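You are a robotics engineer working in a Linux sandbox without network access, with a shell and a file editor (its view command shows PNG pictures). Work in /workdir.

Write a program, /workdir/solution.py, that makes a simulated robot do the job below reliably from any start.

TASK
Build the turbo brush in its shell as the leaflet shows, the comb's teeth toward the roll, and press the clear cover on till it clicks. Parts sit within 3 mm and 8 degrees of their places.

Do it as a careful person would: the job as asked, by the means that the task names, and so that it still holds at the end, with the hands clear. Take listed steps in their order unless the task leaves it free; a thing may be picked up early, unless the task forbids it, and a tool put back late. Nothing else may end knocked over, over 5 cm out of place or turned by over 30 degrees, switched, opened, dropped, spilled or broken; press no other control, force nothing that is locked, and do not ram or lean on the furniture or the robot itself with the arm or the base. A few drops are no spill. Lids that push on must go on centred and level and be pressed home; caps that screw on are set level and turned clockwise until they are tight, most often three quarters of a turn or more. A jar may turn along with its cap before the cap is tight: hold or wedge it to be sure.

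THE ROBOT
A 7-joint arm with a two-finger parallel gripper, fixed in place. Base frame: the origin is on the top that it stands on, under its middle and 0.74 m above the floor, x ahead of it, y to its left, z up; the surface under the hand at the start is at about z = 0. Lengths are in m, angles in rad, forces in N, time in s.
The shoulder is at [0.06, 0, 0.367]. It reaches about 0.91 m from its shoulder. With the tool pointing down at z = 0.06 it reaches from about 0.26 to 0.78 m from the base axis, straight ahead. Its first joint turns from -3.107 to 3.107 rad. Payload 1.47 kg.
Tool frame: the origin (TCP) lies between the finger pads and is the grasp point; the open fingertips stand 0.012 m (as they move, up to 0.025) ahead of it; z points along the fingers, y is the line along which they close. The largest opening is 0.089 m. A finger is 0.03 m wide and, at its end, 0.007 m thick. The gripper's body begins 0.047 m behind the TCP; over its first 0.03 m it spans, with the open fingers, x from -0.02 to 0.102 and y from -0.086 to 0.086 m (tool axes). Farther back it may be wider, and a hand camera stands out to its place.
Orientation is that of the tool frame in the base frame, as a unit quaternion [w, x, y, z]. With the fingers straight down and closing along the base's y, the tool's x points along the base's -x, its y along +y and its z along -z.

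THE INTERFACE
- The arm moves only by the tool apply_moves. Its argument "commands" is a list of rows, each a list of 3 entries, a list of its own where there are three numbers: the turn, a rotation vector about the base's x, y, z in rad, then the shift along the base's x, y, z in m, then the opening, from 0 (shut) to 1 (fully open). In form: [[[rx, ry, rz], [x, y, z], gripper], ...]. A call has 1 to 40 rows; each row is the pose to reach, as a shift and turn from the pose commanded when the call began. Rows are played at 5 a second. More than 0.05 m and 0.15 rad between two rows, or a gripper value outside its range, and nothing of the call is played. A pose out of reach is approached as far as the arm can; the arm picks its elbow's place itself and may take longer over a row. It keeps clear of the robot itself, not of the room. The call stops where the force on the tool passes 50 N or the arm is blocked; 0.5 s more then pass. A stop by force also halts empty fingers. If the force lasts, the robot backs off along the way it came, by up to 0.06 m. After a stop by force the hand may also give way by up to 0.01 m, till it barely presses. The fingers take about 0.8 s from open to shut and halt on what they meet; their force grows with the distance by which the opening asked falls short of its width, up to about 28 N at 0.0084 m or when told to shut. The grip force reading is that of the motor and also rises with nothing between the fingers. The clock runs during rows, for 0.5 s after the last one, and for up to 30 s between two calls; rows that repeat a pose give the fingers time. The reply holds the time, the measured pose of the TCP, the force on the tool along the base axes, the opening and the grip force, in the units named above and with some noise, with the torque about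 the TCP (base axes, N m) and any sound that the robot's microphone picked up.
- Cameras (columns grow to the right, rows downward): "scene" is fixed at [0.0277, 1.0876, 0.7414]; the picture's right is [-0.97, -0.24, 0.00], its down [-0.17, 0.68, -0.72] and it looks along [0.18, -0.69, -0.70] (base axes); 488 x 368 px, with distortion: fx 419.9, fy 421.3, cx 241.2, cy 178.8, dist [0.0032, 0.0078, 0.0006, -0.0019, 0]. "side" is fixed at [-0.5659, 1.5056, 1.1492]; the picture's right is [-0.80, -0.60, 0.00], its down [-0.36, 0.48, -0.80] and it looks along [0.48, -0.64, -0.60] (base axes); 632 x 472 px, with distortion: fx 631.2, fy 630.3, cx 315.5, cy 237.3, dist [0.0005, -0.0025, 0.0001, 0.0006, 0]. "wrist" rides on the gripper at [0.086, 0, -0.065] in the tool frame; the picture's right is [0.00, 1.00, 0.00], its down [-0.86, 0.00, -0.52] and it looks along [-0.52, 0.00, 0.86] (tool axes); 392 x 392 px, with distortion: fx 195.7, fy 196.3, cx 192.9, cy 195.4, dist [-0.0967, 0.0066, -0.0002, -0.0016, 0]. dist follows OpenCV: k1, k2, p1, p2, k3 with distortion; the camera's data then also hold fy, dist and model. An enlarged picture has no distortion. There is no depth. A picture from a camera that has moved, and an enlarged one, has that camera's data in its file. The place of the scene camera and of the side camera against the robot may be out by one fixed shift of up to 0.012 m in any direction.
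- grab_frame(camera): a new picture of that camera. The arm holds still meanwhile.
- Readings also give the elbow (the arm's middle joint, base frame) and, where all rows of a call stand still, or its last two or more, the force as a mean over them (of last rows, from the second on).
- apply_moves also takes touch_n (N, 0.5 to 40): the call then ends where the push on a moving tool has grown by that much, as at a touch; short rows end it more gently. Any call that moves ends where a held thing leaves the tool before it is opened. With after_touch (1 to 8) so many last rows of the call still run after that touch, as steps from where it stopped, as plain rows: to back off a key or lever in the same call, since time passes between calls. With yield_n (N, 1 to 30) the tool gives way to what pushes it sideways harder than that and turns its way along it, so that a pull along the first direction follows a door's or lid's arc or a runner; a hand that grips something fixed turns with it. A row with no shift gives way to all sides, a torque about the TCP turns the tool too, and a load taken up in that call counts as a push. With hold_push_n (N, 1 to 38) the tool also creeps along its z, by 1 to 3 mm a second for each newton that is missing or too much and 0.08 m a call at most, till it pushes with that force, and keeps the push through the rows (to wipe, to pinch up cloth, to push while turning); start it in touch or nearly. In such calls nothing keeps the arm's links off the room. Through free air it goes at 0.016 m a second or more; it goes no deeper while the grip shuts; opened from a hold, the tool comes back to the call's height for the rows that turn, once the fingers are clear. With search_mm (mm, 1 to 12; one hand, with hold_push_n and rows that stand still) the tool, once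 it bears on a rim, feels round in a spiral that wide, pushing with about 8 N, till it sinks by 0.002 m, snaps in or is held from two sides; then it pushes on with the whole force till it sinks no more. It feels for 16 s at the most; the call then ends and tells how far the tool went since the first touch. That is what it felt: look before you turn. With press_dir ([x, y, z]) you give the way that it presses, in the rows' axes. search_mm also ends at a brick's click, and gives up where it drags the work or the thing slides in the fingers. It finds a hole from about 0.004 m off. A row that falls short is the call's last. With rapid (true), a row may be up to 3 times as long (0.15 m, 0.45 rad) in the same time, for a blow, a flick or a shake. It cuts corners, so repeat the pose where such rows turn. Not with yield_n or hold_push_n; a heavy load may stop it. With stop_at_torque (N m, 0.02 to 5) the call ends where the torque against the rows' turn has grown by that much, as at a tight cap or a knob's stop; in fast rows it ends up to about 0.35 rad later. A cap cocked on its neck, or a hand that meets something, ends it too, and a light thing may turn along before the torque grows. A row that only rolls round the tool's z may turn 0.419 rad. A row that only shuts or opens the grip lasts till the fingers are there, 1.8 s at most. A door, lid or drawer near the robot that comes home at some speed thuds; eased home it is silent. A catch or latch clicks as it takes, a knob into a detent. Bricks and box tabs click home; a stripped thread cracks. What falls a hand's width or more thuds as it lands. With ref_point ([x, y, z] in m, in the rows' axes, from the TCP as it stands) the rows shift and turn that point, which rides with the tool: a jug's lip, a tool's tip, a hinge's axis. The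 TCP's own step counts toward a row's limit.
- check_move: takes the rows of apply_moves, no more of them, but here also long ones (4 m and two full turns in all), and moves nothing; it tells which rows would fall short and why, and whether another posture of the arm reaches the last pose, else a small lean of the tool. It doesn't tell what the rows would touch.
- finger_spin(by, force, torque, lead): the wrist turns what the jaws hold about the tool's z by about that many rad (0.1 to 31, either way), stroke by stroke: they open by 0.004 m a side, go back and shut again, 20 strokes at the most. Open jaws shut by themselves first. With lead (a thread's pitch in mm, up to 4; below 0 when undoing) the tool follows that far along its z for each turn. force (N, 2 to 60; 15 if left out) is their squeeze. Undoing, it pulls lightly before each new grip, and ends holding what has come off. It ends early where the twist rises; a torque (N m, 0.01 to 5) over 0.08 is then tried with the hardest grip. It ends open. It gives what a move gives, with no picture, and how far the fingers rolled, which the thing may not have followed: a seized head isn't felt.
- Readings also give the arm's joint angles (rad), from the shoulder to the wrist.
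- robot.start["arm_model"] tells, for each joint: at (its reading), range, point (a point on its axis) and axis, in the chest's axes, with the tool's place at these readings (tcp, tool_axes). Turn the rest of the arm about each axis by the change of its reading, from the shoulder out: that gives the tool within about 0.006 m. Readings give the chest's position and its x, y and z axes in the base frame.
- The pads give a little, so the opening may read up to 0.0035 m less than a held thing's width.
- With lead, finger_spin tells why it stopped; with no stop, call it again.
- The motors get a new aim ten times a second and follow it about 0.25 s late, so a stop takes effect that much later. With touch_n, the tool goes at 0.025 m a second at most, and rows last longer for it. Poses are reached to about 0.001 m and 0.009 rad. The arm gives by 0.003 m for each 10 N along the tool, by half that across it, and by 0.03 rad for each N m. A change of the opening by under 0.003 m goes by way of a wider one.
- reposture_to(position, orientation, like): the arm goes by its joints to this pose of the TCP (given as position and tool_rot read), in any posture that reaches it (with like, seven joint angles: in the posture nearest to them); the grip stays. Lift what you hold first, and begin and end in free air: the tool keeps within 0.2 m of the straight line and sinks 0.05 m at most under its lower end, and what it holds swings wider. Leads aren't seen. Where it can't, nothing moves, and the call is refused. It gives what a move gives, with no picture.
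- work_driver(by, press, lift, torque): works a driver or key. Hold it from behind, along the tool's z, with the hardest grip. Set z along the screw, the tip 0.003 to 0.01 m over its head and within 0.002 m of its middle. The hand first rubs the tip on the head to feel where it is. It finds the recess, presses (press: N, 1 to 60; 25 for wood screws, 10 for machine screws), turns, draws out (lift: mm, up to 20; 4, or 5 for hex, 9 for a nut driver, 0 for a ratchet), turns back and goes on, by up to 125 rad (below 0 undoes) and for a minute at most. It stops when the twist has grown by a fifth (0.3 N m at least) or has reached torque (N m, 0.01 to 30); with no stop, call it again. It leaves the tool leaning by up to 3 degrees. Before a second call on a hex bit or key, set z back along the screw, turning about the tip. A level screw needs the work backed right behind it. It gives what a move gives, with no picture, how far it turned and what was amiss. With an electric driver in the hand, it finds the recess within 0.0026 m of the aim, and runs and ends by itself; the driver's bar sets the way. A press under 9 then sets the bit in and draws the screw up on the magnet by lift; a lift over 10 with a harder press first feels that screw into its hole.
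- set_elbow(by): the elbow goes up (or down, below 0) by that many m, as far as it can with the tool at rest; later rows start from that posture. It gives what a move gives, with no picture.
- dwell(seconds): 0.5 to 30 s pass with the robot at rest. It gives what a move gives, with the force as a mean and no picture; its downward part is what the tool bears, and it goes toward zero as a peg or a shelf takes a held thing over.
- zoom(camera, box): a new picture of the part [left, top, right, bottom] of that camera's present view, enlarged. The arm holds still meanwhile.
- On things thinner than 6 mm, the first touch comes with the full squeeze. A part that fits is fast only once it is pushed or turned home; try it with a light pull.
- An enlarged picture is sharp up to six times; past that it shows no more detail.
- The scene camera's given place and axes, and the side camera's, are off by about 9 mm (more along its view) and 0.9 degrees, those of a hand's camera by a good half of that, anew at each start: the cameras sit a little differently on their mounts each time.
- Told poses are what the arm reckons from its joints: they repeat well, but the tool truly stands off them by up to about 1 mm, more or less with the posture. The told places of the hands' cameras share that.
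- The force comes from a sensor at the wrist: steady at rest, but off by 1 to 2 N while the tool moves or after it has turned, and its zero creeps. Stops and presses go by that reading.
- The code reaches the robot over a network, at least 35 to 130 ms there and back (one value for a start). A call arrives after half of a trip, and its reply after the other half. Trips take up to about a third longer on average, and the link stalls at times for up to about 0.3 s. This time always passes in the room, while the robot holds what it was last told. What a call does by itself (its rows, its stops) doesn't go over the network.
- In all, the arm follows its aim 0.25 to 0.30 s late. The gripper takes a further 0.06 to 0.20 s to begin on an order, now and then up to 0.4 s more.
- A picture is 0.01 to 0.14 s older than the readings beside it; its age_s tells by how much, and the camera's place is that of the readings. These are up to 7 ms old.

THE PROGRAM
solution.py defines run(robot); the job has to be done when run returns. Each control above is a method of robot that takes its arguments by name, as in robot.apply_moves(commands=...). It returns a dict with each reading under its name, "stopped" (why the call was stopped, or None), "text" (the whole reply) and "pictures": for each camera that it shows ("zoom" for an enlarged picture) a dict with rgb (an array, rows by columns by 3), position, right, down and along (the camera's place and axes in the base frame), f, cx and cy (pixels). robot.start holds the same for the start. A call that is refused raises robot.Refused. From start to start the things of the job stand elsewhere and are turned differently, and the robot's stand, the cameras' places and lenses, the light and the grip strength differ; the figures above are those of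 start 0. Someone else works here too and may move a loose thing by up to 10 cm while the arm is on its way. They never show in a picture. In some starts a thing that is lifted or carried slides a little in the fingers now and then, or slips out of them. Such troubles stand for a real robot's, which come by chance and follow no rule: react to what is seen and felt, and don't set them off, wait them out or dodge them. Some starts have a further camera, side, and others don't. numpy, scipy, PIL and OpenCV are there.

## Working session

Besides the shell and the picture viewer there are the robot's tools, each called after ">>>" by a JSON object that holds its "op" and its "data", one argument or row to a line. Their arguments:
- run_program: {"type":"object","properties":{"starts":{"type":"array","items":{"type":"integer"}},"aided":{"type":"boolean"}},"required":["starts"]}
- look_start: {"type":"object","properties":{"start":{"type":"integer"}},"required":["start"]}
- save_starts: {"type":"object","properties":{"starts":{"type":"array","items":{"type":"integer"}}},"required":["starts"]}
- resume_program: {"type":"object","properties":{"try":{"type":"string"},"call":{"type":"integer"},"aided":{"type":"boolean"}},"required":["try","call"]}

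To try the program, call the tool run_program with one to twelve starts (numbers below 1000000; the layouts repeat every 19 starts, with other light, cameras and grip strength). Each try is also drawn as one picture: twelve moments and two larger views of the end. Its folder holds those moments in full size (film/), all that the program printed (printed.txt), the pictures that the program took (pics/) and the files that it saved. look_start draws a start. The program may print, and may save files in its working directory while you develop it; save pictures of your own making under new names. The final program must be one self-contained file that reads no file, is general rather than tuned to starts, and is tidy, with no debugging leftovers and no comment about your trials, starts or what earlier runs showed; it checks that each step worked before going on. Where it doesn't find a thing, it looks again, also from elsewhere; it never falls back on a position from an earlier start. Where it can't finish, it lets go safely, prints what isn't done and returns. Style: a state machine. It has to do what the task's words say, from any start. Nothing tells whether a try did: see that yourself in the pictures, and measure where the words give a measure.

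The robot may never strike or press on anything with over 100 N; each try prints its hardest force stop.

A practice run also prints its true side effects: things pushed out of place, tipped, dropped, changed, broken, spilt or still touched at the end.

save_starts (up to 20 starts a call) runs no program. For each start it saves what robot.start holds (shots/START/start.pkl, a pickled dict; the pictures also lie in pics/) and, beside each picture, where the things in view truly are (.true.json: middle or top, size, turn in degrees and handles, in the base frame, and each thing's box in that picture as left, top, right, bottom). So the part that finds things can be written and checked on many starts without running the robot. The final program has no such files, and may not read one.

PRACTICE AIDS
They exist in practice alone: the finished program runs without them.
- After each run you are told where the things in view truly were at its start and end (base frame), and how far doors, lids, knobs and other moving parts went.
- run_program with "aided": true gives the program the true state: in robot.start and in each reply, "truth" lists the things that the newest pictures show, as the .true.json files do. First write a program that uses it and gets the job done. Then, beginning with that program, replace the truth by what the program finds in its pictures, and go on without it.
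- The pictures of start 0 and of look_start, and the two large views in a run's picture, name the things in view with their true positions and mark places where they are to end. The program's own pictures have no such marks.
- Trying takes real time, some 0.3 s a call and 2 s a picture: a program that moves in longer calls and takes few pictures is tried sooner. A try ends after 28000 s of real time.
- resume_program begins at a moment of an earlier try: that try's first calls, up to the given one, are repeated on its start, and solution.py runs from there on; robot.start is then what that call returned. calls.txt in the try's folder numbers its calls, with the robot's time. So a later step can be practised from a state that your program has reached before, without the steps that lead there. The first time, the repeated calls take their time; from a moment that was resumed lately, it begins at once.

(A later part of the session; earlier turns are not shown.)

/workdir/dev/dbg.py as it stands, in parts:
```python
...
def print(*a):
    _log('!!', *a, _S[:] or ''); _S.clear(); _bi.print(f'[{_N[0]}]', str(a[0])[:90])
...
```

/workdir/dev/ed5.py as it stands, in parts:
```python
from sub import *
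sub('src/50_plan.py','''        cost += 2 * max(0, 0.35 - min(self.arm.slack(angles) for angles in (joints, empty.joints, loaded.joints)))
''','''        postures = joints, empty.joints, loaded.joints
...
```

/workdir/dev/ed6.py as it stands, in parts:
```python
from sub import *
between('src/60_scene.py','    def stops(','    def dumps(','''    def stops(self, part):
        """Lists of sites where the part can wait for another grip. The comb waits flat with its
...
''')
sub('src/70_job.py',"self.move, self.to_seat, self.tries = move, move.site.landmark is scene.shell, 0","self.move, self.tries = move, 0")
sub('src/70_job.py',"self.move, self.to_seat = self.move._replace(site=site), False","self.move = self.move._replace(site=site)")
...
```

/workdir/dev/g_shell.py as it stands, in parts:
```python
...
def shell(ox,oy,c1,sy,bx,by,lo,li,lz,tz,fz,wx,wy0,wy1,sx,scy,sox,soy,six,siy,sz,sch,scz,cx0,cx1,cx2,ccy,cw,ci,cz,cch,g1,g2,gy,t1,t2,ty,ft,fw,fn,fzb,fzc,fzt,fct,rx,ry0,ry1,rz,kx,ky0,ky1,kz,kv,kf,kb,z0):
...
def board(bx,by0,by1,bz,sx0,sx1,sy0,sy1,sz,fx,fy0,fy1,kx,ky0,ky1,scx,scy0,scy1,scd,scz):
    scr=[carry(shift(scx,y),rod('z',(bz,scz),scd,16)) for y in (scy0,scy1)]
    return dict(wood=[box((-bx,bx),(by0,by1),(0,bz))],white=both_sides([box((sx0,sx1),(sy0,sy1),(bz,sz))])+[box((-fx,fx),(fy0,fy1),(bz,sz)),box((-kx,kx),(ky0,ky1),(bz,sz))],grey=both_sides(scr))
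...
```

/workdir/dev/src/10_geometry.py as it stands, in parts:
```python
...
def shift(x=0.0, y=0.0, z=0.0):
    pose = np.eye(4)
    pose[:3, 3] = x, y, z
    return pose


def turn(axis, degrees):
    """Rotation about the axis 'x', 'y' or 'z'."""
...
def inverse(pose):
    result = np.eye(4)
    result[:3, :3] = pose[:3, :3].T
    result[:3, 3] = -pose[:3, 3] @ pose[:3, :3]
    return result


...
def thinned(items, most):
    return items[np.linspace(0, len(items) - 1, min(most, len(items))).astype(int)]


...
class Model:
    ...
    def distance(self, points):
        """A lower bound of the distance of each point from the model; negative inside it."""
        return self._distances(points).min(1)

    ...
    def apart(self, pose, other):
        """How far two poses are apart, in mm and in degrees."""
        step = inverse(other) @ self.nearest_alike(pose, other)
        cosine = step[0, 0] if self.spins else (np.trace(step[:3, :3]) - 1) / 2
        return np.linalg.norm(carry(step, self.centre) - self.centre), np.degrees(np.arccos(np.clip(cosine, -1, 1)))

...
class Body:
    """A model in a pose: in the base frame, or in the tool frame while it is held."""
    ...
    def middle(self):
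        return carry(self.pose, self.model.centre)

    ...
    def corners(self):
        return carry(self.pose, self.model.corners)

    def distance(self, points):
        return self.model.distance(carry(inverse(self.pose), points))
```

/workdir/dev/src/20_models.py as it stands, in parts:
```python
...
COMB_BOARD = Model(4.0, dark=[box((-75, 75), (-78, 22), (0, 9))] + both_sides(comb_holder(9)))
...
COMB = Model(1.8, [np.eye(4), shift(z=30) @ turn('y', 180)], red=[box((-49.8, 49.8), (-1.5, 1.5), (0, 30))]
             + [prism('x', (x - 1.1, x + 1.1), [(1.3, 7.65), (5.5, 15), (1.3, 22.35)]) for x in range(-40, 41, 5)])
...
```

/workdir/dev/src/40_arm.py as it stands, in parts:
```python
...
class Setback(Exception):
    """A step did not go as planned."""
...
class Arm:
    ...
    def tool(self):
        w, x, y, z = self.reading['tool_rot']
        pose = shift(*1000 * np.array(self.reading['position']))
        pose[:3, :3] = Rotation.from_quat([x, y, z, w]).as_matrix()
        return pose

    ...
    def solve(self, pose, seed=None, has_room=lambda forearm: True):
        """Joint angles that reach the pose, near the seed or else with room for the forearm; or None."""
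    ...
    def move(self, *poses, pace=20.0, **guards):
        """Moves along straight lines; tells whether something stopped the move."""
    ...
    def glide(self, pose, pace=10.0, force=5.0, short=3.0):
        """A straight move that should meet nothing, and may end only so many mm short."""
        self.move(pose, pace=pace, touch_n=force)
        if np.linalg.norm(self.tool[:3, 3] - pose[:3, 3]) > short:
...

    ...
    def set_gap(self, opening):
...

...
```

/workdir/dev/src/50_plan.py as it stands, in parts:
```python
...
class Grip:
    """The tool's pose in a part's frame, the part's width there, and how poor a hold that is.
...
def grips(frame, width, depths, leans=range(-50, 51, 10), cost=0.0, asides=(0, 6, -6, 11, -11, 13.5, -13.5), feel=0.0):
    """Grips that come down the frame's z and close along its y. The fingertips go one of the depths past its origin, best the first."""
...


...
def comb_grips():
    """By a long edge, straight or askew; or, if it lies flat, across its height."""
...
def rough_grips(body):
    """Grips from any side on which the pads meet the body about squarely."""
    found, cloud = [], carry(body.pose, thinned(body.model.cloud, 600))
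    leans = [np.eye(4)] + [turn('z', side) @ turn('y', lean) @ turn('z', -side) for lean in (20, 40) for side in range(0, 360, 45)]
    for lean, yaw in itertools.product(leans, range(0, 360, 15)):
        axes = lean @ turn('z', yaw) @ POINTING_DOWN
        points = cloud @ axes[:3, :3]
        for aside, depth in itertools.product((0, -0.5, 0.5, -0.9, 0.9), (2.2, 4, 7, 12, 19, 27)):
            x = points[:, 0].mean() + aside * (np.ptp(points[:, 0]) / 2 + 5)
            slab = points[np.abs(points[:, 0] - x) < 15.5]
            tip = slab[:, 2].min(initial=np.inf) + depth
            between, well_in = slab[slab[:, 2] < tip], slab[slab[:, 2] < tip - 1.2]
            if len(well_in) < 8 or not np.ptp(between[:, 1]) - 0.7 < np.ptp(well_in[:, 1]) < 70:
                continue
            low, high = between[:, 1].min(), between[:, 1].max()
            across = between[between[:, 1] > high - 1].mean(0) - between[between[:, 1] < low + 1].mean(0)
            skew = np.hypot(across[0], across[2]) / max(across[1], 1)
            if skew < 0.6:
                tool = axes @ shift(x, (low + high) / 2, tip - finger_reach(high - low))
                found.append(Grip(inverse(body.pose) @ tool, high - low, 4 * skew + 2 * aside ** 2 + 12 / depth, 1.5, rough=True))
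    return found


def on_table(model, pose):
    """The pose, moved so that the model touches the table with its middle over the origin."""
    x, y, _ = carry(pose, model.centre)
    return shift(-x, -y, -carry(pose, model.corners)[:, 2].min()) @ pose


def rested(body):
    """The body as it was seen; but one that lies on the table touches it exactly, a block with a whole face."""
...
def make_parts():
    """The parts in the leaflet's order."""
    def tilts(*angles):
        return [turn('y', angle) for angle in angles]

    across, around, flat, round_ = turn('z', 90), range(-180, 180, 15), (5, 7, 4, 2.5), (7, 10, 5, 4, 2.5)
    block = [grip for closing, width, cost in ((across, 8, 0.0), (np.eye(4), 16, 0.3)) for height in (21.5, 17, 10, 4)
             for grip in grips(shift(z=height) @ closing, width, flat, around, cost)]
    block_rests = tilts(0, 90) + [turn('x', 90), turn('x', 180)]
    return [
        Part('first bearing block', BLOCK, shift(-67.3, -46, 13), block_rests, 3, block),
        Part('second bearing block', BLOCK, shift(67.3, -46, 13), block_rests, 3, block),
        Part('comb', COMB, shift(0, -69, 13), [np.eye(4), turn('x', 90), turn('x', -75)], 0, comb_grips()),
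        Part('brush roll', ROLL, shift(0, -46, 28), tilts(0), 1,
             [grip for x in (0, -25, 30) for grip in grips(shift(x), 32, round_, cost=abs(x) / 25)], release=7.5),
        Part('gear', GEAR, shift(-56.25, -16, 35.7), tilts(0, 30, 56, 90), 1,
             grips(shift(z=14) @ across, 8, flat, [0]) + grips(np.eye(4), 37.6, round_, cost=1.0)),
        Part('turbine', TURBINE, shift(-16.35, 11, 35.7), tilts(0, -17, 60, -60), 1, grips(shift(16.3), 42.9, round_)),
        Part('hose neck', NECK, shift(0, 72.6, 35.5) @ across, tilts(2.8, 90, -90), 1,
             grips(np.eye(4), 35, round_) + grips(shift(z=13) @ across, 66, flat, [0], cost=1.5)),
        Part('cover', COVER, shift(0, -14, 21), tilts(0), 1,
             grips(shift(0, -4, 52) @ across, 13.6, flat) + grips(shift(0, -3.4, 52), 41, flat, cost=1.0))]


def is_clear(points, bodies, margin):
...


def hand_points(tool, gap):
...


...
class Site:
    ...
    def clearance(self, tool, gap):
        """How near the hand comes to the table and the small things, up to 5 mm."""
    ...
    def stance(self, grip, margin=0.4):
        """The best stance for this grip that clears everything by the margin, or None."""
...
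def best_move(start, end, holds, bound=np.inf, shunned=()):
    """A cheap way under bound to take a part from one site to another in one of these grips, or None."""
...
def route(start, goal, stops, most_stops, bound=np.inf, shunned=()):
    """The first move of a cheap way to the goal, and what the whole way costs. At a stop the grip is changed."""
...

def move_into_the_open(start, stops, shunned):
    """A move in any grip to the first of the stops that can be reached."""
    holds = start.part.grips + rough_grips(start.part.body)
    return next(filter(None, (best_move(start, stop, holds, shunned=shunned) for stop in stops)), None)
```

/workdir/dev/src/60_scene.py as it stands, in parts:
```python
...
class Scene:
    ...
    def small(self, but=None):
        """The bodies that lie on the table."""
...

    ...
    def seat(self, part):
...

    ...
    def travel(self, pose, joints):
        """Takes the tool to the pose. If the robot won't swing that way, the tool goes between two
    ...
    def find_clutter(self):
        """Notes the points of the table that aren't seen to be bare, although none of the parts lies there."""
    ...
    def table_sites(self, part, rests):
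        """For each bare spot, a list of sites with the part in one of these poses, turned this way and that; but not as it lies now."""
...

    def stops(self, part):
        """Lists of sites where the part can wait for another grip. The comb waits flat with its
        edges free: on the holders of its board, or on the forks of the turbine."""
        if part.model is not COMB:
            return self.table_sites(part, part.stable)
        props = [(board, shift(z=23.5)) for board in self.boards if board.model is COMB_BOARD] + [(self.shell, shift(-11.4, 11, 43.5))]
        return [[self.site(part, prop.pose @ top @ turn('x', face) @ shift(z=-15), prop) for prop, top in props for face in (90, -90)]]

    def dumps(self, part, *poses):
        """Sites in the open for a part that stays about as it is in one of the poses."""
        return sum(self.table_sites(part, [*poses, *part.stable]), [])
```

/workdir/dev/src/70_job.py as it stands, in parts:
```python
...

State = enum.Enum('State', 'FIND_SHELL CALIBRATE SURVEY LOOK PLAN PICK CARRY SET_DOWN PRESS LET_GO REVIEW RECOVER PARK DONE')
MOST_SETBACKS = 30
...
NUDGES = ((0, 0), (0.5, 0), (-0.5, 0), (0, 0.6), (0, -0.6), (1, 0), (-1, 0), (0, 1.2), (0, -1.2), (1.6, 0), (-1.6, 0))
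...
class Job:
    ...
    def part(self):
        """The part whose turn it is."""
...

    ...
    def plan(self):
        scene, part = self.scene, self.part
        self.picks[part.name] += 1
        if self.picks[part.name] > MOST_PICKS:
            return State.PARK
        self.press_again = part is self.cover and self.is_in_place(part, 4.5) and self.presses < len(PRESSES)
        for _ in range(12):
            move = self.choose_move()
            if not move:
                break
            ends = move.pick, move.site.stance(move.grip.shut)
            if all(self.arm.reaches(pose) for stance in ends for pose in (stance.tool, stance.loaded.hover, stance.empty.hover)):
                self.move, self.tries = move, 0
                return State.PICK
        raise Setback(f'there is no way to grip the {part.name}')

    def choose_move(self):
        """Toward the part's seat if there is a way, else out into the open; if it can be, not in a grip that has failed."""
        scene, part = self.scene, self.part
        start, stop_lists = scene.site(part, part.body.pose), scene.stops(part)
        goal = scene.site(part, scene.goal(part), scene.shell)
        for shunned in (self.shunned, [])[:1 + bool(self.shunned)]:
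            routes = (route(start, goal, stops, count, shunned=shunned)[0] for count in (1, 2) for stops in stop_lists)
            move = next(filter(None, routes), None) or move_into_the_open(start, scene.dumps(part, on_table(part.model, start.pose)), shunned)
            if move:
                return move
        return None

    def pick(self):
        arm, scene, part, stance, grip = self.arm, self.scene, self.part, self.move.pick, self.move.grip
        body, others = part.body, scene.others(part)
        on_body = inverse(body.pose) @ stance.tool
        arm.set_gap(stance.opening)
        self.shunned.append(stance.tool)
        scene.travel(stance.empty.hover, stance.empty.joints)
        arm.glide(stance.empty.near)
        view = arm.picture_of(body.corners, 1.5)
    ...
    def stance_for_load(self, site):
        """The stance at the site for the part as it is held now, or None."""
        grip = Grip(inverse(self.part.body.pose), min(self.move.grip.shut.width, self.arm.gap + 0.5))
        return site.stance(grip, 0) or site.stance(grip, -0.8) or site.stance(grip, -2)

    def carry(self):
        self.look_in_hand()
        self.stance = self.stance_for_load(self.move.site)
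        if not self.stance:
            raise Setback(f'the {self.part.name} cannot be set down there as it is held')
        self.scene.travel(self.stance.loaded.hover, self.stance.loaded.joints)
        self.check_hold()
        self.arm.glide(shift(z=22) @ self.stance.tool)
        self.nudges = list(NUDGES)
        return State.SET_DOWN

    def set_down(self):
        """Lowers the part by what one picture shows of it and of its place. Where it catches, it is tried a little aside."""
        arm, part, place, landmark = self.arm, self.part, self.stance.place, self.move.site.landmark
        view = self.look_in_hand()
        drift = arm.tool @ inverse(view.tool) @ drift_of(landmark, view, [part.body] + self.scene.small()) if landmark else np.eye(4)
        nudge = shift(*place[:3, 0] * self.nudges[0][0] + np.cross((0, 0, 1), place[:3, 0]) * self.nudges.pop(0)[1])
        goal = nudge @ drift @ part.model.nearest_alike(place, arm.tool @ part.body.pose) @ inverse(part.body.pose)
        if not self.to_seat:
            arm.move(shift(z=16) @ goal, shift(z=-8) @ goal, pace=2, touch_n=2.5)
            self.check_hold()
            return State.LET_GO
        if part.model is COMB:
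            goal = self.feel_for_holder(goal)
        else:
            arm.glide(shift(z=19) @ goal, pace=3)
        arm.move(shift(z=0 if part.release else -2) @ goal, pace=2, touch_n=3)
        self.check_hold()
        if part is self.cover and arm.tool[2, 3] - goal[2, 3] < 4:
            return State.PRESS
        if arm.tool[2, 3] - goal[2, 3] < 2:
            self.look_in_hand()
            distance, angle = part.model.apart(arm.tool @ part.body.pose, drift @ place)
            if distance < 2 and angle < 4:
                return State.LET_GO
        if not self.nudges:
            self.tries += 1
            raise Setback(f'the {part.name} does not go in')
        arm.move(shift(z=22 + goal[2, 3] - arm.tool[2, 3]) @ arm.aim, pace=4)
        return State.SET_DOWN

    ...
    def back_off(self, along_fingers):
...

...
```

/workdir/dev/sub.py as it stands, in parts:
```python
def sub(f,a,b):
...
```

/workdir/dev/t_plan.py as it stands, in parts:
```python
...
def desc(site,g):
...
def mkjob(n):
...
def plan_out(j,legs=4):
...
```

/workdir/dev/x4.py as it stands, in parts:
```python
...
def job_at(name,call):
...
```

View /workdir/pics/m1.png

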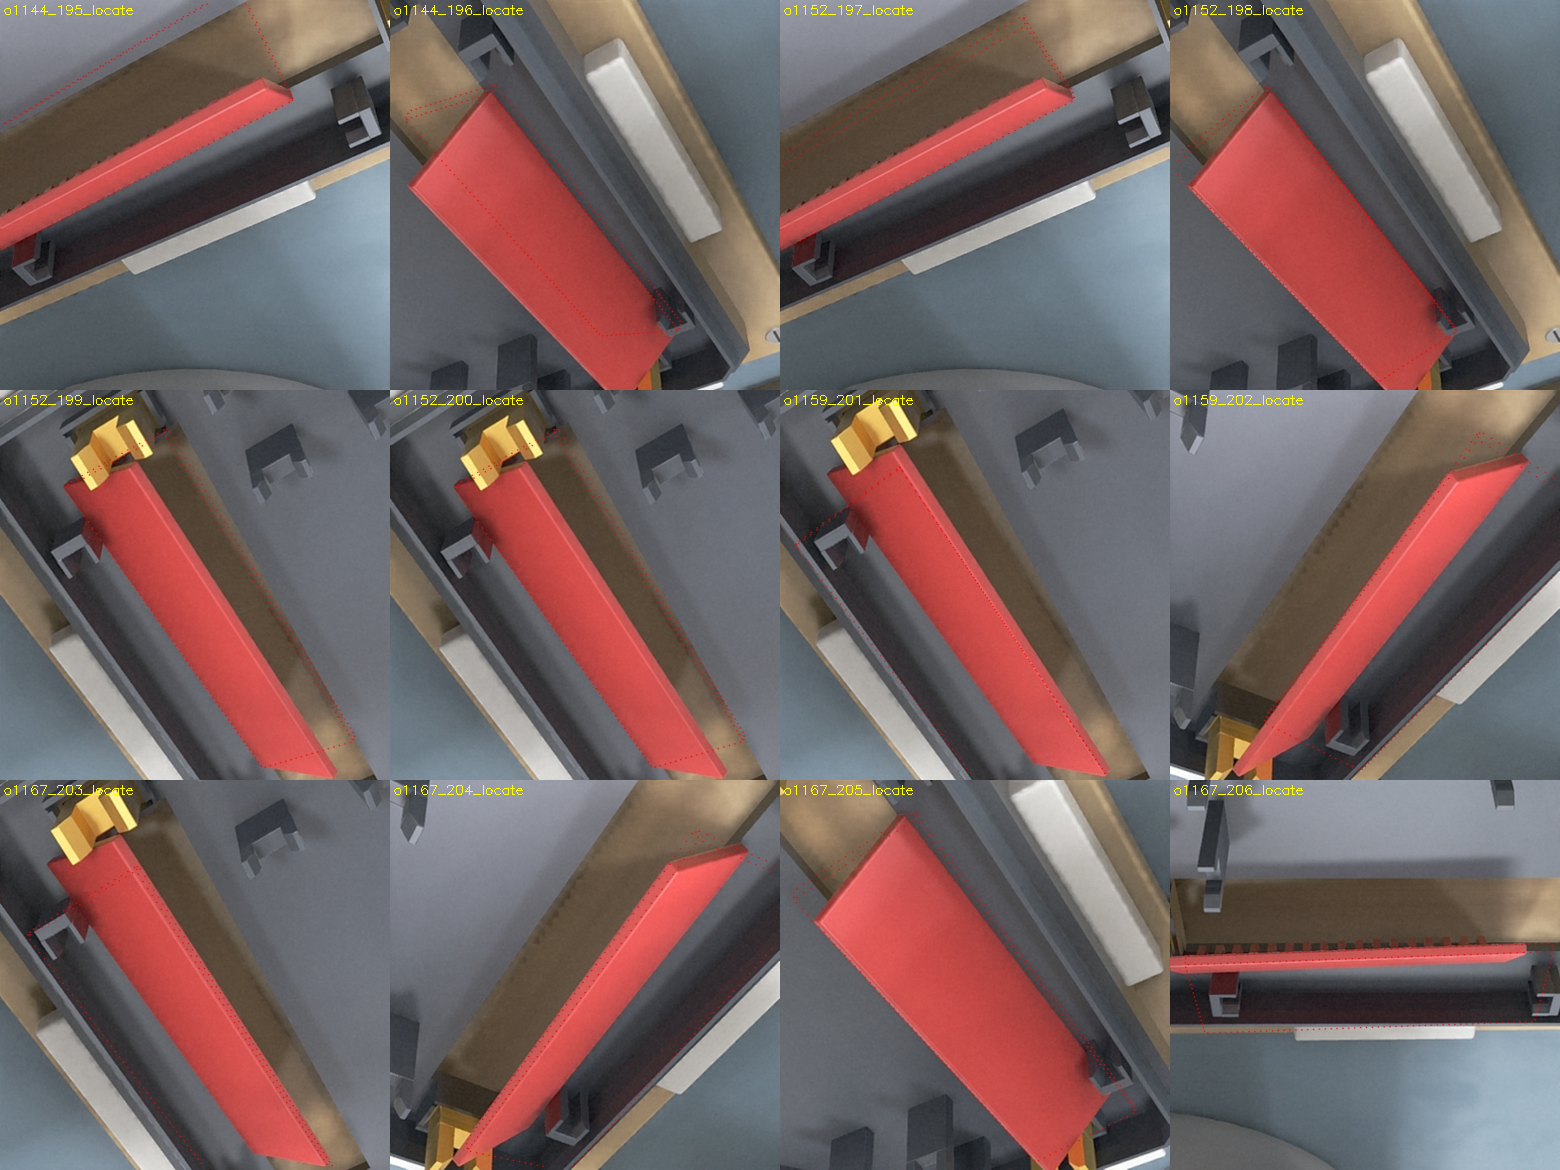

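```bash
cd /workdir/dev; cat x4.py; cat x3.py; cat t_plan.py | head -60; for f in /workdir/runs/0{24,26,27,34}_*/log.txt; do echo -n "$(basename $(dirname $f) | sed s/_start/_/):$(grep -c 'SET_DOWN comb' $f) "; done; echo; grep -h "left the tool\|slipped" /workdir/runs/0{24,26,27,34}_*/log.txt | grep '!!' | cut -c1-60 | awk '{print $5}' | sort | uniq -c
```

```text
from replay import *
from t_plan import desc,plan_out
def job_at(name,call):
    R=Replay(name); sc=R.scene(call); j=Job(FakeRobot(R.n%19)); j.arm=R.arm; j.scene=sc; j.cover=sc.parts[-1]; return j
if __name__=='__main__':
  for call in map(int,sys.argv[2:]):
    j=job_at(sys.argv[1],call); sc=j.scene; part=j.part; S=inverse(sc.shell.pose); part.body=rested(part.body)
    print(call,[(S@p)[:2,3].round() for p in sc.bare_spots(part)],plan_out(j)[1],flush=True)
from t_plan import *
rng=np.random.default_rng(int(sys.argv[1]))
for n in map(int,sys.argv[2:]):
  for case in range(2):
    j=mkjob(n); sc=j.scene
    for p in sc.parts[:2]: p.body=Body(p.model,sc.seat(p)); p.seated=True
    p=j.part; rest=on_table(COMB,p.rests[1+case])
    for _ in range(200):
        pose=sc.shell.pose@shift(rng.uniform(-300,300),rng.uniform(-200,150))@turn('z',rng.uniform(0,360))@rest
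        if is_clear(carry(pose,COMB.cloud),sc.small(p)+sc.large,1): break
    p.body=Body(COMB,pose)
    print(n,case,carry(inverse(sc.shell.pose),p.body.middle).round(),f'r{np.hypot(*(p.body.middle[:2]-(60,0))):.0f}',plan_out(j)[1],flush=True)
from devlib import *
KEY={'first bearing block':'block1','second bearing block':'block2','comb':'comb','brush roll':'roll','gear':'gear','turbine':'turbine','hose neck':'neck','cover':'cover'}
def desc(site,g):
    s=site.stance(g); return f'lean {np.degrees(np.arccos(-s.tool[2,2])):.0f} c{s.cost:.1f} op{(s.opening-g.width)/2:.1f}'
def mkjob(n):
    W=world(n); j=Job(FakeRobot(n)); j.arm.mount=MOUNT; sc=j.scene; S=W['shell'].pose
    sc.shell=Body(SHELL_ON_BOARD,S); sc.large=[W['stand'],W['leaflet'],Body(ROOM,S)]; sc.boards=[W['comb board'],W['axle board']]
    for p in sc.parts: p.body=W[KEY[p.name]]
    sc.panoramas=survey(n)[0]; sc.find_clutter()
    return j
def plan_out(j,legs=4):
    sc=j.scene; part=j.part; line=''; ok=False
    for leg in range(legs):
        t0=time.time(); m=j.choose_move()
        if not m: line+=f' | NONE {time.time()-t0:.0f}s'; break
        j.move=m; seat=j.to_seat; s=m.pick
        line+=f' | w{m.grip.width:.0f}{"R"*m.grip.rough} g{m.grip.cost:.1f} [lean {np.degrees(np.arccos(-s.tool[2,2])):.0f} c{s.cost:.1f} op{(s.opening-m.grip.width)/2:.1f}] -> {"seat" if seat else "STOP"+str(carry(inverse(sc.shell.pose),m.site.pose[:3,3]).round())} [{desc(m.site,m.grip.shut)}] {time.time()-t0:.0f}s'
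        part.body=Body(part.model,m.site.pose)
        if seat: ok=True; break
    part.body=Body(part.model,sc.seat(part)); part.seated=True
    return ok,line
if __name__=='__main__':
  for n in map(int,sys.argv[1:]):
    j=mkjob(n); out=f'== {n}\n'
    while j.part:
        k=KEY[j.part.name]; r=np.hypot(*(j.part.body.middle[:2]-(60,0))); ok,line=plan_out(j)
        out+=f'  {k:8s} r{r:.0f}'+line+'\n'
    print(out,end='',flush=True)
: 026_0:1 026_1:1 026_18:1 026_2:1 026_4:1 026_5:0 027_11:1 027_12:1 027_13:1 027_15:1 027_16:1 027_17:1 027_3:1 027_5:1 027_6:0 027_8:1 027_9:1 034_200:1 034_201:1 034_202:1 034_203:1 034_204:1 034_205:2 034_206:1 034_207:34 034_208:1 034_209:1 
      7 CARRY:
      6 PICK:
      1 SET_DOWN:
      2 SURVEY:basename: extra operand ‘/workdir/runs/024_start12’
Try 'basename --help' for more information.
grep: /workdir/runs/024_*/log.txt: No such file or directory
grep: /workdir/runs/024_*/log.txt: No such file or directory
```

```bash
cd /workdir/dev; for f in /workdir/runs/0{26,27,34}_*/log.txt; do awk -v n=$(basename $(dirname $f)) '/ PLAN /{p=$5" "$6} /!! (PICK|CARRY|SET_DOWN).*(left the tool|slipped)/{printf "%s:%s(%s) ", n, p, $5}' $f; done; echo; cat replay.py; cat > x5.py <<'EOF'
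from x4 import *
j=job_at('034_start205',150); sc=j.scene; part=j.part
part.body=rested(part.body); m=j.choose_move(); j.move=m; print(desc(m.site,m.grip.shut), m.site.stance(m.grip.shut).loaded.joints)
held=inverse(m.grip.pose)
for d in [(0,0,0),(0.4,0.6,0.9),(0,0.6,0),(0,-0.6,0)]:
    g=Grip(inverse(shift(*d)@held),3.0)
    for margin in 0,-2:
        site=m.site; print(d,margin,bool(site.stance(g,margin)), [(site.clearance(p@g.pose,3).round(1), sc.large[0].distance(hand_points(p@g.pose,14)).min().round(1), j.arm.solve(p@g.pose,has_room=site._has_room)) for p in site.places[:1]], len(site.out_of_reach))
EOF
export OMP_NUM_THREADS=1 OPENBLAS_NUM_THREADS=1; python x5.py
```

```text
026_start0:earing block(PICK:) 027_start13:earing block(CARRY:) 027_start13:comb cost(CARRY:) 027_start3:earing block(PICK:) 027_start6:comb cost(CARRY:) 027_start8:hose neck(PICK:) 034_start206:earing block(PICK:) 034_start206:earing block(CARRY:) 034_start206:comb cost(PICK:) 034_start207:earing block(CARRY:) 034_start207:earing block(PICK:) 034_start207:comb cost(CARRY:) 034_start207:comb cost(CARRY:) 034_start207:comb cost(SET_DOWN:) 
from devlib import *
import re
class Replay:
    def __init__(s,name):
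        s.d=glob.glob(f'/workdir/runs/{name}*')[0]; s.n=int(s.d.split('start')[-1])
        calls=[int(l.split()[0]) for l in open(s.d+'/calls.txt') if 'zoom' in l]
        files=sorted(glob.glob(s.d+'/pics/*zoom.png'),key=lambda f:int(f.split('/')[-1].split('_')[0]))
        s.files=dict(zip(calls[-len(files):],files)); s.jobs=sorted(int(f.split('job')[-1][:-4]) for f in glob.glob(s.d+'/job*.pkl'))
        s.log=open((glob.glob(s.d+'/log.txt')+[s.d+'/printed.txt'])[0]).read().splitlines()
    def scene(s,call):
        z=pickle.load(open(f'{s.d}/job{max(j for j in s.jobs if j<=call)}.pkl','rb')); arm=fakearm(s.n%19); sc=Scene(arm)
        arm.optics.error,arm.optics.table,arm.mount=z['err'],z['table'],z['mount']
        sc.shell=Body(SHELL_ON_BOARD,z['shell']); sc.large=[Body(m,p) for m,p in zip((STAND,LEAFLET,ROOM),z['large'])]
        sc.boards=[Body(COMB_BOARD if c else AXLE_BOARD,p) for c,p in z['boards']]
        for q,(st,pose) in zip(sc.parts,z['parts']): q.seated,q.body=st,None if pose is None else Body(q.model,pose)
        if z['pans']:
          for told,focal,middle,rgb,tool in pickle.load(open(z['pans'],'rb')):
            sc.panoramas.append(View(dict(rgb=rgb,f=focal,cx=middle[0],cy=middle[1],position=told[:3,3]/1e3,right=told[:3,0],down=told[:3,1],along=told[:3,2]),arm.optics,tool,Body(hand_model(89),np.eye(4),True)))
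        sc.find_clutter(); s.arm=arm; return sc
    def view(s,call,gap=40):
        f=s.files[call]; j=json.load(open(f[:-4]+'.json')); j['rgb']=cv2.imread(f)[...,::-1].copy()
        return View(j,s.arm.optics,told_camera(j)@inverse(s.arm.mount),Body(hand_model(gap),np.eye(4),True))
    def looks(s,word):
        for l in s.log:
            m=re.match(r'\[(\d+) .*?\] LOOK '+word+r' \[([^\]]*)\]',l)
            if m:
                c=int(m.group(1)); j=max([j for j in s.jobs if j<c]); sc=s.scene(j)
                vs=[s.view(k) for k in s.files if j<k<=c]
                if vs: yield c,sc,vs,sc.shell.pose@twist(np.array(m.group(2).split(),float)/[1,1,1,57.3,57.3,57.3])
lean 0 c0.5 op5.5 [-0.99 -0.32 -0.02  3.05 -0.02  0.41 -2.57]
(0, 0, 0) 0 True [(np.float64(5.0), np.float64(33.6), array([-0.83,  0.15, -0.02,  2.99,  0.53,  0.01, -2.95]))] 0
(0, 0, 0) -2 True [(np.float64(5.0), np.float64(33.6), array([-0.83,  0.15, -0.02,  2.99,  0.53,  0.01, -2.95]))] 0
(0.4, 0.6, 0.9) 0 True [(np.float64(5.0), np.float64(33.0), array([-0.84,  0.14, -0.03,  3.  ,  0.48,  0.01, -2.92]))] 0
(0.4, 0.6, 0.9) -2 True [(np.float64(5.0), np.float64(33.0), array([-0.84,  0.14, -0.03,  3.  ,  0.48,  0.01, -2.92]))] 0
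(0, 0.6, 0) 0 True [(np.float64(5.0), np.float64(33.0), array([-0.83,  0.15, -0.02,  2.99,  0.53,  0.  , -2.95]))] 0
(0, 0.6, 0) -2 True [(np.float64(5.0), np.float64(33.0), array([-0.83,  0.15, -0.02,  2.99,  0.53,  0.  , -2.95]))] 0
(0, -0.6, 0) 0 True [(np.float64(5.0), np.float64(34.2), array([-0.83,  0.15, -0.02,  2.99,  0.53,  0.01, -2.94]))] 0
(0, -0.6, 0) -2 True [(np.float64(5.0), np.float64(34.2), array([-0.83,  0.15, -0.02,  2.99,  0.53,  0.01, -2.94]))] 0
```

```bash
cd /workdir/dev; cp -r src src_bak5; cat sub.py; cat > e1.py <<'EOF'
from sub import *
P,S,J='src/50_plan.py','src/60_scene.py','src/70_job.py'
sub(P,"[np.eye(4), turn('x', 90), turn('x', -75)], 0, comb_grips())","[turn('x', angle) for angle in (0, 90, -75, 45, -35)], 1, comb_grips())")
sub(P,"""            slab = points[np.abs(points[:, 0] - x) < 15.5]
            tip = slab[:, 2].min(initial=np.inf) + depth
            between, well_in = slab[slab[:, 2] < tip], slab[slab[:, 2] < tip - 1.2]
""","""            slab = points[np.abs(points[:, 0] - x) < 15.5]
            tip = slab[:, 2].min(initial=np.inf) + depth
            between, well_in = slab[slab[:, 2] < tip], slab[(slab[:, 2] < tip - 1.2) & (np.abs(slab[:, 0] - x) < 11.5)]
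""")
sub(P,'''def on_table(model, pose):''','''def presses(body):
    """Ways to hold the shut fingertips just over the body's top."""
    top = inverse(body.pose) @ shift(*body.middle[:2], body.corners[:, 2].max())
    return [grip for yaw in range(0, 180, 30) for grip in grips(top @ turn('z', yaw), 0, [-2.5], range(-40, 41, 20))]


def on_table(model, pose):''')
s=open(P).read(); s=s[:s.index('\n\ndef move_into_the_open')]; open(P,'w').write(s)
between(S,'    def stops(self, part):','    def dumps(self','''    def stops(self, part):
        """Lists of sites where the part can wait for another grip. The comb may also wait flat with its
        edges free: on the holders of its board, on the forks of the turbine or on the cover's handle."""
        lists, cover = self.table_sites(part, part.stable), self.parts[-1].body
        if part.model is not COMB:
            return lists
        props = [(board, shift(z=23.5)) for board in self.boards if board.model is COMB_BOARD] + [(self.shell, shift(-11.4, 11, 43.5))]
        flat = [turn('x', face) @ shift(z=-15) for face in (90, -90)]
        sites = [self.site(part, prop.pose @ top @ pose, prop) for prop, top in props for pose in flat]
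        sites += [self.site(part, cover.pose @ shift(0, -4, 58) @ turn('z', yaw) @ on_table(COMB, pose), cover)
                  for yaw in (90, 45, 135, 0) for pose in flat if cover]
        return [sites + lists[0]]

''')
open(S,'a').write('''
    def slides(self, part):
        """A few sites with more room to which the part can be drawn along the ground, the best first."""
        points, others = carry(part.body.pose, thinned(part.model.cloud, 200)), self.small(part)
        cloud = np.vstack([carry(body.pose, body.model.cloud) for body in others] + [self.clutter + (0, 0, 5)])
        obstacles = KDTree(cloud[cloud[:, 2] > points[:, 2].min() + 2, :2])

        def overlap(step):
            return max(0, -min(body.distance(points + step).min() for body in others))

        def merit(step):
            elbow_room = min(body.distance(points[::20] + step + (0, 0, 80)).min() for body in self.large)
            return min(obstacles.query((points + step)[:, :2])[0].min(), 25) + min(elbow_room, 100) / 4 - np.linalg.norm(step) / 15

        most, found = overlap(np.zeros(3)) + 0.7, []
        for direction in range(0, 360, 20):
            steps = [carry(turn('z', direction), (length, 0, 0)) for length in range(4, 81, 4)]
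            found.append(max(itertools.takewhile(lambda step: overlap(step) < most, steps), key=merit, default=np.zeros(3)))
        found = [step for step in found if merit(step) > merit(np.zeros(3)) + 3]
        return [self.site(part, shift(*step) @ part.body.pose) for step in sorted(found, key=merit)[:-5:-1]]
''')
sub(J,"PLAN PICK CARRY","PLAN DRAG PICK CARRY")
sub(J,"""            move = self.choose_move()
""","""            move = next(filter(None, self.moves()), None)
""")
sub(J,"""                return State.PICK
""","""                return State.PICK if move.grip.width else State.DRAG
""")
between(J,'    def choose_move(self):','    def pick(self):','''    def moves(self):
        """Moves for the part (or None for each that proves impossible), the best kinds first: toward its seat, out into
        the open, along the ground, and in a rough grip. Grips that have failed come last."""
        scene, part = self.scene, self.part
        start, stop_lists = scene.site(part, part.body.pose), scene.stops(part)
        goal = scene.site(part, scene.goal(part), scene.shell)
        for shunned in (self.shunned, [])[:1 + bool(self.shunned)]:
            for count, stops in itertools.product((1, 2), stop_lists):
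                yield route(start, goal, stops, count, shunned=shunned)[0]
            dumps = scene.dumps(part, on_table(part.model, start.pose))
            for holds, sites in (part.grips, dumps), (presses(part.body), scene.slides(part)), (rough_grips(part.body), dumps):
                yield from (best_move(start, site, holds, shunned=shunned) for site in sites)

    def drag(self):
        """Draws the part along the ground under the fingertips."""
        arm, part, stance = self.arm, self.part, self.move.pick
        arm.set_gap(0)
        self.shunned.append(stance.tool)
        self.scene.travel(stance.empty.hover, stance.empty.joints)
        arm.glide(stance.empty.near)
        if not arm.move(shift(z=1) @ stance.tool, shift(z=-12) @ stance.tool, pace=1.5, touch_n=3):
            raise Setback(f'the fingers did not meet the {part.name}')
        arm.move(shift(z=-1.5) @ arm.aim)
        start = arm.tool
        arm.move(self.move.site.pose @ inverse(part.body.pose) @ arm.aim, pace=3, touch_n=12)
        part.body = Body(part.model, arm.tool @ inverse(start) @ part.body.pose)
        self.back_off(along_fingers=True)
        return State.LOOK

''')
sub(J,'''        """The stance at the site for the part as it is held now, or None."""
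        grip = Grip(inverse(self.part.body.pose), min(self.move.grip.shut.width, self.arm.gap + 0.5))
        return site.stance(grip, 0) or site.stance(grip, -0.8) or site.stance(grip, -2)
''','''        """The stance at the site for the part as it is held now, or None."""
        planned, body = self.move.grip.shut, self.part.body
        grip = Grip(inverse(body.pose), min(planned.width, self.arm.gap + 0.5))
        as_planned = max(body.model.apart(body.pose, inverse(planned.pose))) < 2.5
        return site.stance(grip, 0) or site.stance(grip, -0.8) or site.stance(grip, -2) or as_planned and site.stance(planned)
''')
sub(J,"self.nudges = list(NUDGES)","self.nudges = list(NUDGES[::3] if self.part.model is COMB else NUDGES)")
sub(J,'''        if part is self.cover and arm.tool[2, 3] - goal[2, 3] < 4:
            return State.PRESS
        if arm.tool[2, 3] - goal[2, 3] < 2:
''','''        short = arm.tool[2, 3] - goal[2, 3]
        if part is self.cover and short < 4:
            return State.PRESS
        if part.model is COMB and short < 5:
            return State.LET_GO
        if short < 2:
''')
sub(J,'''            self.tries += 1
            raise Setback(f'the {part.name} does not go in')
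        arm.move(shift(z=22 + goal[2, 3] - arm.tool[2, 3]) @ arm.aim, pace=4)
''','''            self.tries += 2 if part.model is COMB else 1
            raise Setback(f'the {part.name} does not go in')
        arm.move(shift(z=22 - short) @ arm.aim, pace=4)
''')
EOF
python e1.py; sed -i 's/j.choose_move()/next(filter(None,j.moves()),None)/' t_plan.py x5.py; ./mk.sh; export OMP_NUM_THREADS=1 OPENBLAS_NUM_THREADS=1; (timeout 550 python x3.py 1 17 5 11 > /tmp/a.txt 2>&1 & timeout 550 python x3.py 1 6 13 0 > /tmp/b.txt 2>&1; wait); cat /tmp/a.txt /tmp/b.txt | cut -c1-330
```

```text
def sub(f,a,b):
    f='/workdir/dev/'+f; s=open(f).read(); assert s.count(a)==1,(f,a[:60],s.count(a)); open(f,'w').write(s.replace(a,b))
def between(f,a,z,b):
    """replace from the start of a up to (not including) z"""
    f='/workdir/dev/'+f; s=open(f).read(); assert s.count(a)==1,(f,a,s.count(a)); i=s.index(a); j=s.index(z,i) if z else len(s); open(f,'w').write(s[:i]+b+s[j:])
1827 ../solution.py
17 0 [ -28. -153.    3.] r89  | NONE 4s
17 1 [132.  92.   3.] r375  | w30 g3.1 [lean 0 c1.3 op5.5] -> STOP[281.  57.  62.] [lean 15 c0.1 op5.5] 37s | w7 g3.0 [lean 62 c2.8 op5.5] -> STOP[142. 150.  -0.] [lean 0 c0.0 op5.5] 32s | w3 g1.3 [lean 10 c0.1 op5.5] -> seat [lean 10 c3.1 op5.5] 10s
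5 0 [156.   9.   3.] r333  | w30 g2.6 [lean 0 c1.5 op5.5] -> STOP[310.  64.  60.] [lean 1 c0.0 op5.5] 30s | w7 g3.7 [lean 63 c2.9 op5.5] -> STOP[332. -81.  -0.] [lean 0 c0.0 op5.5] 24s | w3 g1.3 [lean 20 c0.2 op5.5] -> seat [lean 20 c2.6 op5.5] 9s
5 1 [161. -16.   3.] r322  | w30 g3.1 [lean 0 c1.5 op5.5] -> STOP[280.  65.  64.] [lean 14 c0.1 op5.5] 28s | w7 g3.0 [lean 63 c2.9 op5.5] -> STOP[332. -81.  -0.] [lean 0 c0.0 op5.5] 25s | w3 g1.3 [lean 20 c0.2 op5.5] -> seat [lean 20 c2.6 op5.5] 12s
11 0 [-223. -122.    4.] r225  | w30 g2.6 [lean 0 c1.8 op5.5] -> STOP[198. -80.  23.] [lean 0 c0.0 op5.5] 1s | w7 g3.7 [lean 62 c3.6 op2.0] -> seat [lean 0 c0.0 op5.5] 2s
11 1 [164. -15.   3.] r626  | w30 g3.1 [lean 0 c1.1 op5.5] -> STOP[ 211. -107.   23.] [lean 15 c0.2 op5.5] 1s | w7 g3.0 [lean 62 c3.5 op2.0] -> seat [lean 0 c0.5 op5.5] 0s
6 0 [269. -91.   4.] r390  | w30 g2.6 [lean 0 c1.2 op5.5] -> STOP[ 212. -118.   23.] [lean 0 c0.2 op5.5] 40s | w7 g3.7 [lean 62 c3.6 op2.0] -> STOP[172. 130.  -0.] [lean 0 c0.0 op5.5] 34s | w3 g1.3 [lean 10 c0.1 op5.5] -> seat [lean 10 c3.2 op5.5] 11s
6 1 [197. -57.   3.] r333  | w30 g3.1 [lean 0 c1.5 op5.5] -> STOP[ 202. -146.   23.] [lean 15 c0.1 op5.5] 32s | w7 g3.0 [lean 62 c3.5 op2.0] -> STOP[172. 130.  -0.] [lean 0 c0.0 op5.5] 29s | w3 g1.3 [lean 10 c0.1 op5.5] -> seat [lean 10 c3.2 op5.5] 12s
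13 0 [ -28. -153.    4.] r430  | w30 g2.6 [lean 0 c1.1 op5.5] -> STOP[-11.  26.  44.] [lean 0 c0.0 op5.5] 2s | w7 g3.7 [lean 62 c2.8 op5.5] -> seat [lean 0 c0.0 op5.5] 0s
13 1 [-134. -144.    3.] r331  | w30 g3.1 [lean 0 c1.5 op5.5] -> STOP[-11.  -4.  44.] [lean 15 c0.1 op5.5] 1s | w7 g3.0 [lean 62 c2.4 op5.5] -> seat [lean 0 c0.1 op5.5] 0s
0 0 [-136. -198.    4.] r630  | w30 g2.6 [lean 0 c1.1 op5.5] -> STOP[-11.  26.  44.] [lean 0 c0.0 op5.5] 1s | w7 g3.7 [lean 62 c2.8 op5.5] -> seat [lean 0 c0.3 op5.5] 0s
0 1 [ 278. -147.    3.] r222  | NONE 3s
```

```bash
cd /workdir/dev; cat > x6.py <<'EOF'
# coverage: x6.py seed part_index cases layouts...
from t_plan import *
seed,k,cases=map(int,sys.argv[1:4])
def landing(j,rng,k):
    sc=j.scene; p=sc.parts[k]; a,b=p.body.middle,sc.seat(p)[:3,3]; others=sc.small(p)
    while True:
        rest=on_table(p.model,p.rests[rng.integers(1,3) if p.model is COMB else rng.integers(len(p.rests))])
        xy=a+(b-a)*rng.uniform(0,1)**0.7+rng.normal(0,35,3); xy[2]=0
        pose=shift(*xy)@turn('z',rng.uniform(0,360))@rest; pts=carry(pose,p.model.cloud)
        for z in (0,8.6,9,13):
            q=pts+(0,0,z+0.2)
            if is_clear(q,others+sc.large,0) and all(p.model.distance(carry(inverse(shift(z=z+0.2)@pose),carry(o.pose,o.model.cloud))).min()>0 for o in others):
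                low=q[q[:,2]<z+1]-(0,0,0.8)
                if z==0 or (np.min([o.distance(low) for o in others],0)<0.3).mean()>0.8: return shift(z=z)@pose
                break
def setup(n,seed,k,case):
    j=mkjob(n); sc=j.scene
    for p in sc.parts[:k]: p.body=Body(p.model,sc.seat(p)); p.seated=True
    p=j.part; p.body=Body(p.model,landing(j,np.random.default_rng([seed,n,k,case]),k)); sc.find_clutter(); return j
if __name__=='__main__':
  for n in map(int,sys.argv[4:]):
    for case in range(cases):
        j=setup(n,seed,k,case); sc=j.scene; p=j.part
        head=f'{n} {case} {carry(inverse(sc.shell.pose),p.body.middle).round()} up{p.body.pose[2,:3].round(1)} r{np.hypot(*(p.body.middle[:2]-(60,0))):.0f}'
        t0=time.time(); ok,line=plan_out(j,6)
        print('ok ' if ok else 'BAD',head,' '.join(x.split()[0] for x in line.split('|')[1:]),f'{time.time()-t0:.0f}s',flush=True)
EOF
export OMP_NUM_THREADS=1 OPENBLAS_NUM_THREADS=1; (nohup python x6.py 1 1 4 $(seq 0 18) > /tmp/c_block.txt 2>&1 &) ; (nohup python x6.py 1 2 3 $(seq 0 18) > /tmp/c_comb.txt 2>&1 &); sleep 570; cat /tmp/c_block.txt /tmp/c_comb.txt
```

```text
ok  0 0 [257. -27.  22.] up[ 0.  0. -1.] r293 w8 w8 w8 27s
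ok  0 1 [298. -19.  22.] up[ 0.  0. -1.] r266 w8 w8 w8 28s
ok  0 2 [187. -58.  13.] up[-1.  0.  0.] r338 w16 w16 w8 17s
ok  0 3 [ 38. -14.  26.] up[ 0.  0. -1.] r493 w8 w8 w8 31s
ok  1 0 [139.  -7.   4.] up[-1.  0.  0.] r377 w16 w16 w8 18s
ok  1 1 [118.  45.   8.] up[0. 1. 0.] r424 w8 w8 w8 34s
ok  1 2 [127. -40.   4.] up[-1.  0.  0.] r369 w16 w8 4s
ok  1 3 [136. -53.   8.] up[0. 1. 0.] r355 w8 w8 w8 40s
ok  2 0 [ 41. 140.   8.] up[0. 1. 0.] r617 w8 w8 13s
ok  2 1 [128. 125.   4.] up[-1.  0.  0.] r682 w16 w16 w8 20s
ok  2 2 [122.  80.   8.] up[0. 1. 0.] r656 w8 w8 5s
ok  2 3 [ 54. 151.   4.] up[-1.  0.  0.] r633 w16 w8 3s
ok  3 0 [ 54. -10.  26.] up[0. 0. 1.] r584 w8 0s
ok  3 1 [-11.  -2.  21.] up[0. 1. 0.] r526 w8 w8 13s
ok  3 2 [ 85. 114.  12.] up[0. 0. 1.] r664 w8 0s
ok  3 3 [ 48. 127.   4.] up[-1.  0.  0.] r638 w16 w16 w8 17s
ok  4 0 [179. -91.   8.] up[0. 1. 0.] r304 w8 w8 w8 33s
ok  4 1 [ 172. -107.   12.] up[0. 0. 1.] r302 w8 2s
ok  4 2 [142. -30.  21.] up[ 0.  0. -1.] r370 w8 w8 w8 54s
ok  4 3 [  85. -176.   12.] up[ 0.  0. -1.] r358 w8 w8 w8 54s
ok  5 0 [121.  -9.  12.] up[0. 0. 1.] r294 w16 5s
ok  5 1 [171. -49.   8.] up[0. 1. 0.] r314 w8 w8 w8 41s
ok  5 2 [ 39. -22.  21.] up[0. 1. 0.] r227 w8 w8 16s
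ok  5 3 [150.  10.   8.] up[0. 1. 0.] r329 w8 w8 w8 43s
ok  6 0 [110.  10.  12.] up[0. 0. 1.] r300 w16 6s
ok  0 0 [129. -58.   4.] up[0. 1. 0.] r392 w30 w7 3s
ok  0 1 [132. -56.   4.] up[0. 1. 0.] r390 w30 w7 2s
ok  0 2 [125.  -5.   3.] up[ 0.  -1.   0.3] r417 w30 w7 2s
ok  1 0 [143. -19.   3.] up[ 0.  -1.   0.3] r367 w30 w7 2s
ok  1 1 [139. -44.   3.] up[0. 1. 0.] r357 w30 w7 2s
ok  1 2 [234.  -9.  12.] up[ 0.  -1.   0.3] r301 w30 w7 2s
ok  2 0 [ 129. -100.    3.] up[ 0.  -1.   0.3] r603 w30 w7 2s
ok  2 1 [216. -96.  12.] up[0. 1. 0.] r689 w30 w7 1s
BAD 2 2 [283.  -8.   3.] up[0. 1. 0.] r774 NONE 2s
ok  3 0 [162.   2.   3.] up[0. 1. 0.] r690 w30 w7 7s
ok  3 1 [ 148. -122.   12.] up[0. 1. 0.] r650 w30 w7 10s
ok  3 2 [153. -96.  12.] up[0. 1. 0.] r658 w30 w7 8s
ok  4 0 [181. -39.  12.] up[ 0.  -1.   0.3] r334 w30 w7 2s
ok  4 1 [182. -47.  12.] up[ 0.  -1.   0.3] r328 w30 w7 2s
ok  4 2 [152. -56.  12.] up[ 0.  -1.   0.3] r346 w30 w7 2s
ok  5 0 [ 207. -160.   12.] up[0. 1. 0.] r315 w30 w7 w3 72s
ok  5 1 [ 195. -120.   12.] up[0. 1. 0.] r311 w30 w7 w3 74s
ok  5 2 [ 180. -124.   12.] up[ 0.  -1.   0.3] r295 w30 w7 w3 69s
BAD 6 0 [ 114. -113.    3.] up[0. 1. 0.] r235 NONE 1s
ok  6 1 [ 182. -155.   12.] up[0. 1. 0.] r290 w30 w7 w3 86s
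ok  6 2 [ 191. -169.   12.] up[0. 1. 0.] r298 w30 w7 w3 90s
ok  7 0 [224. -28.  12.] up[ 0.  -1.   0.3] r313 w30 w7 1s
ok  7 1 [145. -40.   3.] up[ 0.  -1.   0.3] r363 w30 w7 1s
ok  7 2 [264. -37.  12.] up[ 0.  -1.   0.3] r280 w30 w7 1s
ok  8 0 [242. -51.  13.] up[ 0.  -1.   0.3] r284 w30 w7 1s
ok  8 1 [223. -26.  13.] up[ 0.  -1.   0.3] r315 w30 w7 1s
ok  8 2 [134. -57.   4.] up[0. 1. 0.] r363 w30 w7 1s
ok  9 0 [214.  -7.  12.] up[ 0.  -1.   0.3] r688 w30 w7 2s
ok  9 1 [199.  16.  12.] up[0. 1. 0.] r682 w30 w7 2s
ok  9 2 [174. -24.  12.] up[ 0.  -1.   0.3] r646 w30 w7 2s
ok  10 0 [185. -46.  12.] up[ 0.  -1.   0.3] r239 w30 w7 2s
ok  10 1 [175. -89.  12.] up[ 0.  -1.   0.3] r218 w30 w7 2s
ok  10 2 [238. -30.  12.] up[ 0.  -1.   0.3] r218 w30 w7 1s
ok  11 0 [ -47. -163.    3.] up[ 0.  -1.   0.3] r399 w30 w7 1s
ok  11 1 [ -11. -160.    3.] up[0. 1. 0.] r434 w30 w7 4s
ok  11 2 [165. -27.   3.] up[0. 1. 0.] r624 w30 w7 4s
ok  12 0 [259. -68.  13.] up[ 0.  -1.   0.3] r481 w30 w7 2s
ok  12 1 [221. -76.  13.] up[0. 1. 0.] r443 w30 w7 2s
ok  12 2 [275. -59.  13.] up[ 0.  -1.   0.3] r499 w30 w7 1s
ok  13 0 [ 141. -116.   12.] up[ 0.  -1.   0.3] r603 w30 w7 1s
ok  13 1 [ 199. -127.   13.] up[ 0.  -1.   0.3] r657 w30 w7 1s
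ok  13 2 [ 209. -148.   13.] up[ 0.  -1.   0.3] r663 w30 w7 1s
ok  14 0 [131. -36.   4.] up[ 0.  -1.   0.3] r285 w30 w7 2s
ok  14 1 [156. -76.   4.] up[ 0.  -1.   0.3] r241 w30 w7 2s
ok  14 2 [246. -31.  13.] up[ 0.  -1.   0.3] r213 w30 w7 1s
ok  15 0 [  86. -142.    3.] up[ 0.  -1.   0.3] r297 w30 w7 2s
ok  15 1 [ 194. -171.   12.] up[0. 1. 0.] r400 w30 w7 3s
ok  15 2 [ 194. -173.   12.] up[ 0.  -1.   0.3] r400 w30 w7 2s
ok  16 0 [239. -29.  12.] up[ 0.  -1.   0.3] r282 w30 w7 1s
ok  16 1 [171. -39.  12.] up[0. 1. 0.] r331 w30 w7 1s
ok  16 2 [199. -14.  12.] up[ 0.  -1.   0.3] r323 w30 w7 2s
```

```bash
pgrep -af x6.py; grep -c ok /tmp/c_block.txt /tmp/c_comb.txt; grep -h "BAD\|w0\|R \|Error" /tmp/c_block.txt /tmp/c_comb.txt; tail -n 6 /tmp/c_comb.txt; tail -n 2 /tmp/c_block.txt
```

```text
/tmp/c_block.txt:76
/tmp/c_comb.txt:55
ok  7 1 [  56. -104.    8.] up[0. 1. 0.] r409 w0 w8 w8 12s
ok  7 3 [49. 15. 21.] up[0. 1. 0.] r473 w0 w8 w8 13s
ok  10 1 [116. -57.   4.] up[-1.  0.  0.] r285 w0 w16 w16 w8 21s
ok  13 3 [112. -48.   8.] up[0. 1. 0.] r595 w0 w8 w8 16s
ok  17 0 [110. -16.   4.] up[-1.  0.  0.] r281 w0 w16 w8 13s
BAD 2 2 [283.  -8.   3.] up[0. 1. 0.] r774 NONE 2s
BAD 6 0 [ 114. -113.    3.] up[0. 1. 0.] r235 NONE 1s
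ok  17 0 [ 122. -138.    3.] up[ 0.  -1.   0.3] r235 w30 w7 w3 78s
ok  17 1 [163. -18.   3.] up[0. 1. 0.] r323 w30 w7 w3 91s
ok  17 2 [ 221. -105.   12.] up[0. 1. 0.] r340 w30 w7 w3 74s
ok  18 0 [131.   0.   3.] up[0. 1. 0.] r585 w30 w7 1s
ok  18 1 [148. -52.   3.] up[ 0.  -1.   0.3] r595 w30 w7 1s
ok  18 2 [143. -34.   3.] up[ 0.  -1.   0.3] r592 w30 w7 1s
ok  18 2 [166. -53.   4.] up[-1.  0.  0.] r613 w16 w8 2s
ok  18 3 [164.  16.   8.] up[0. 1. 0.] r621 w8 w8 w8 36s
```

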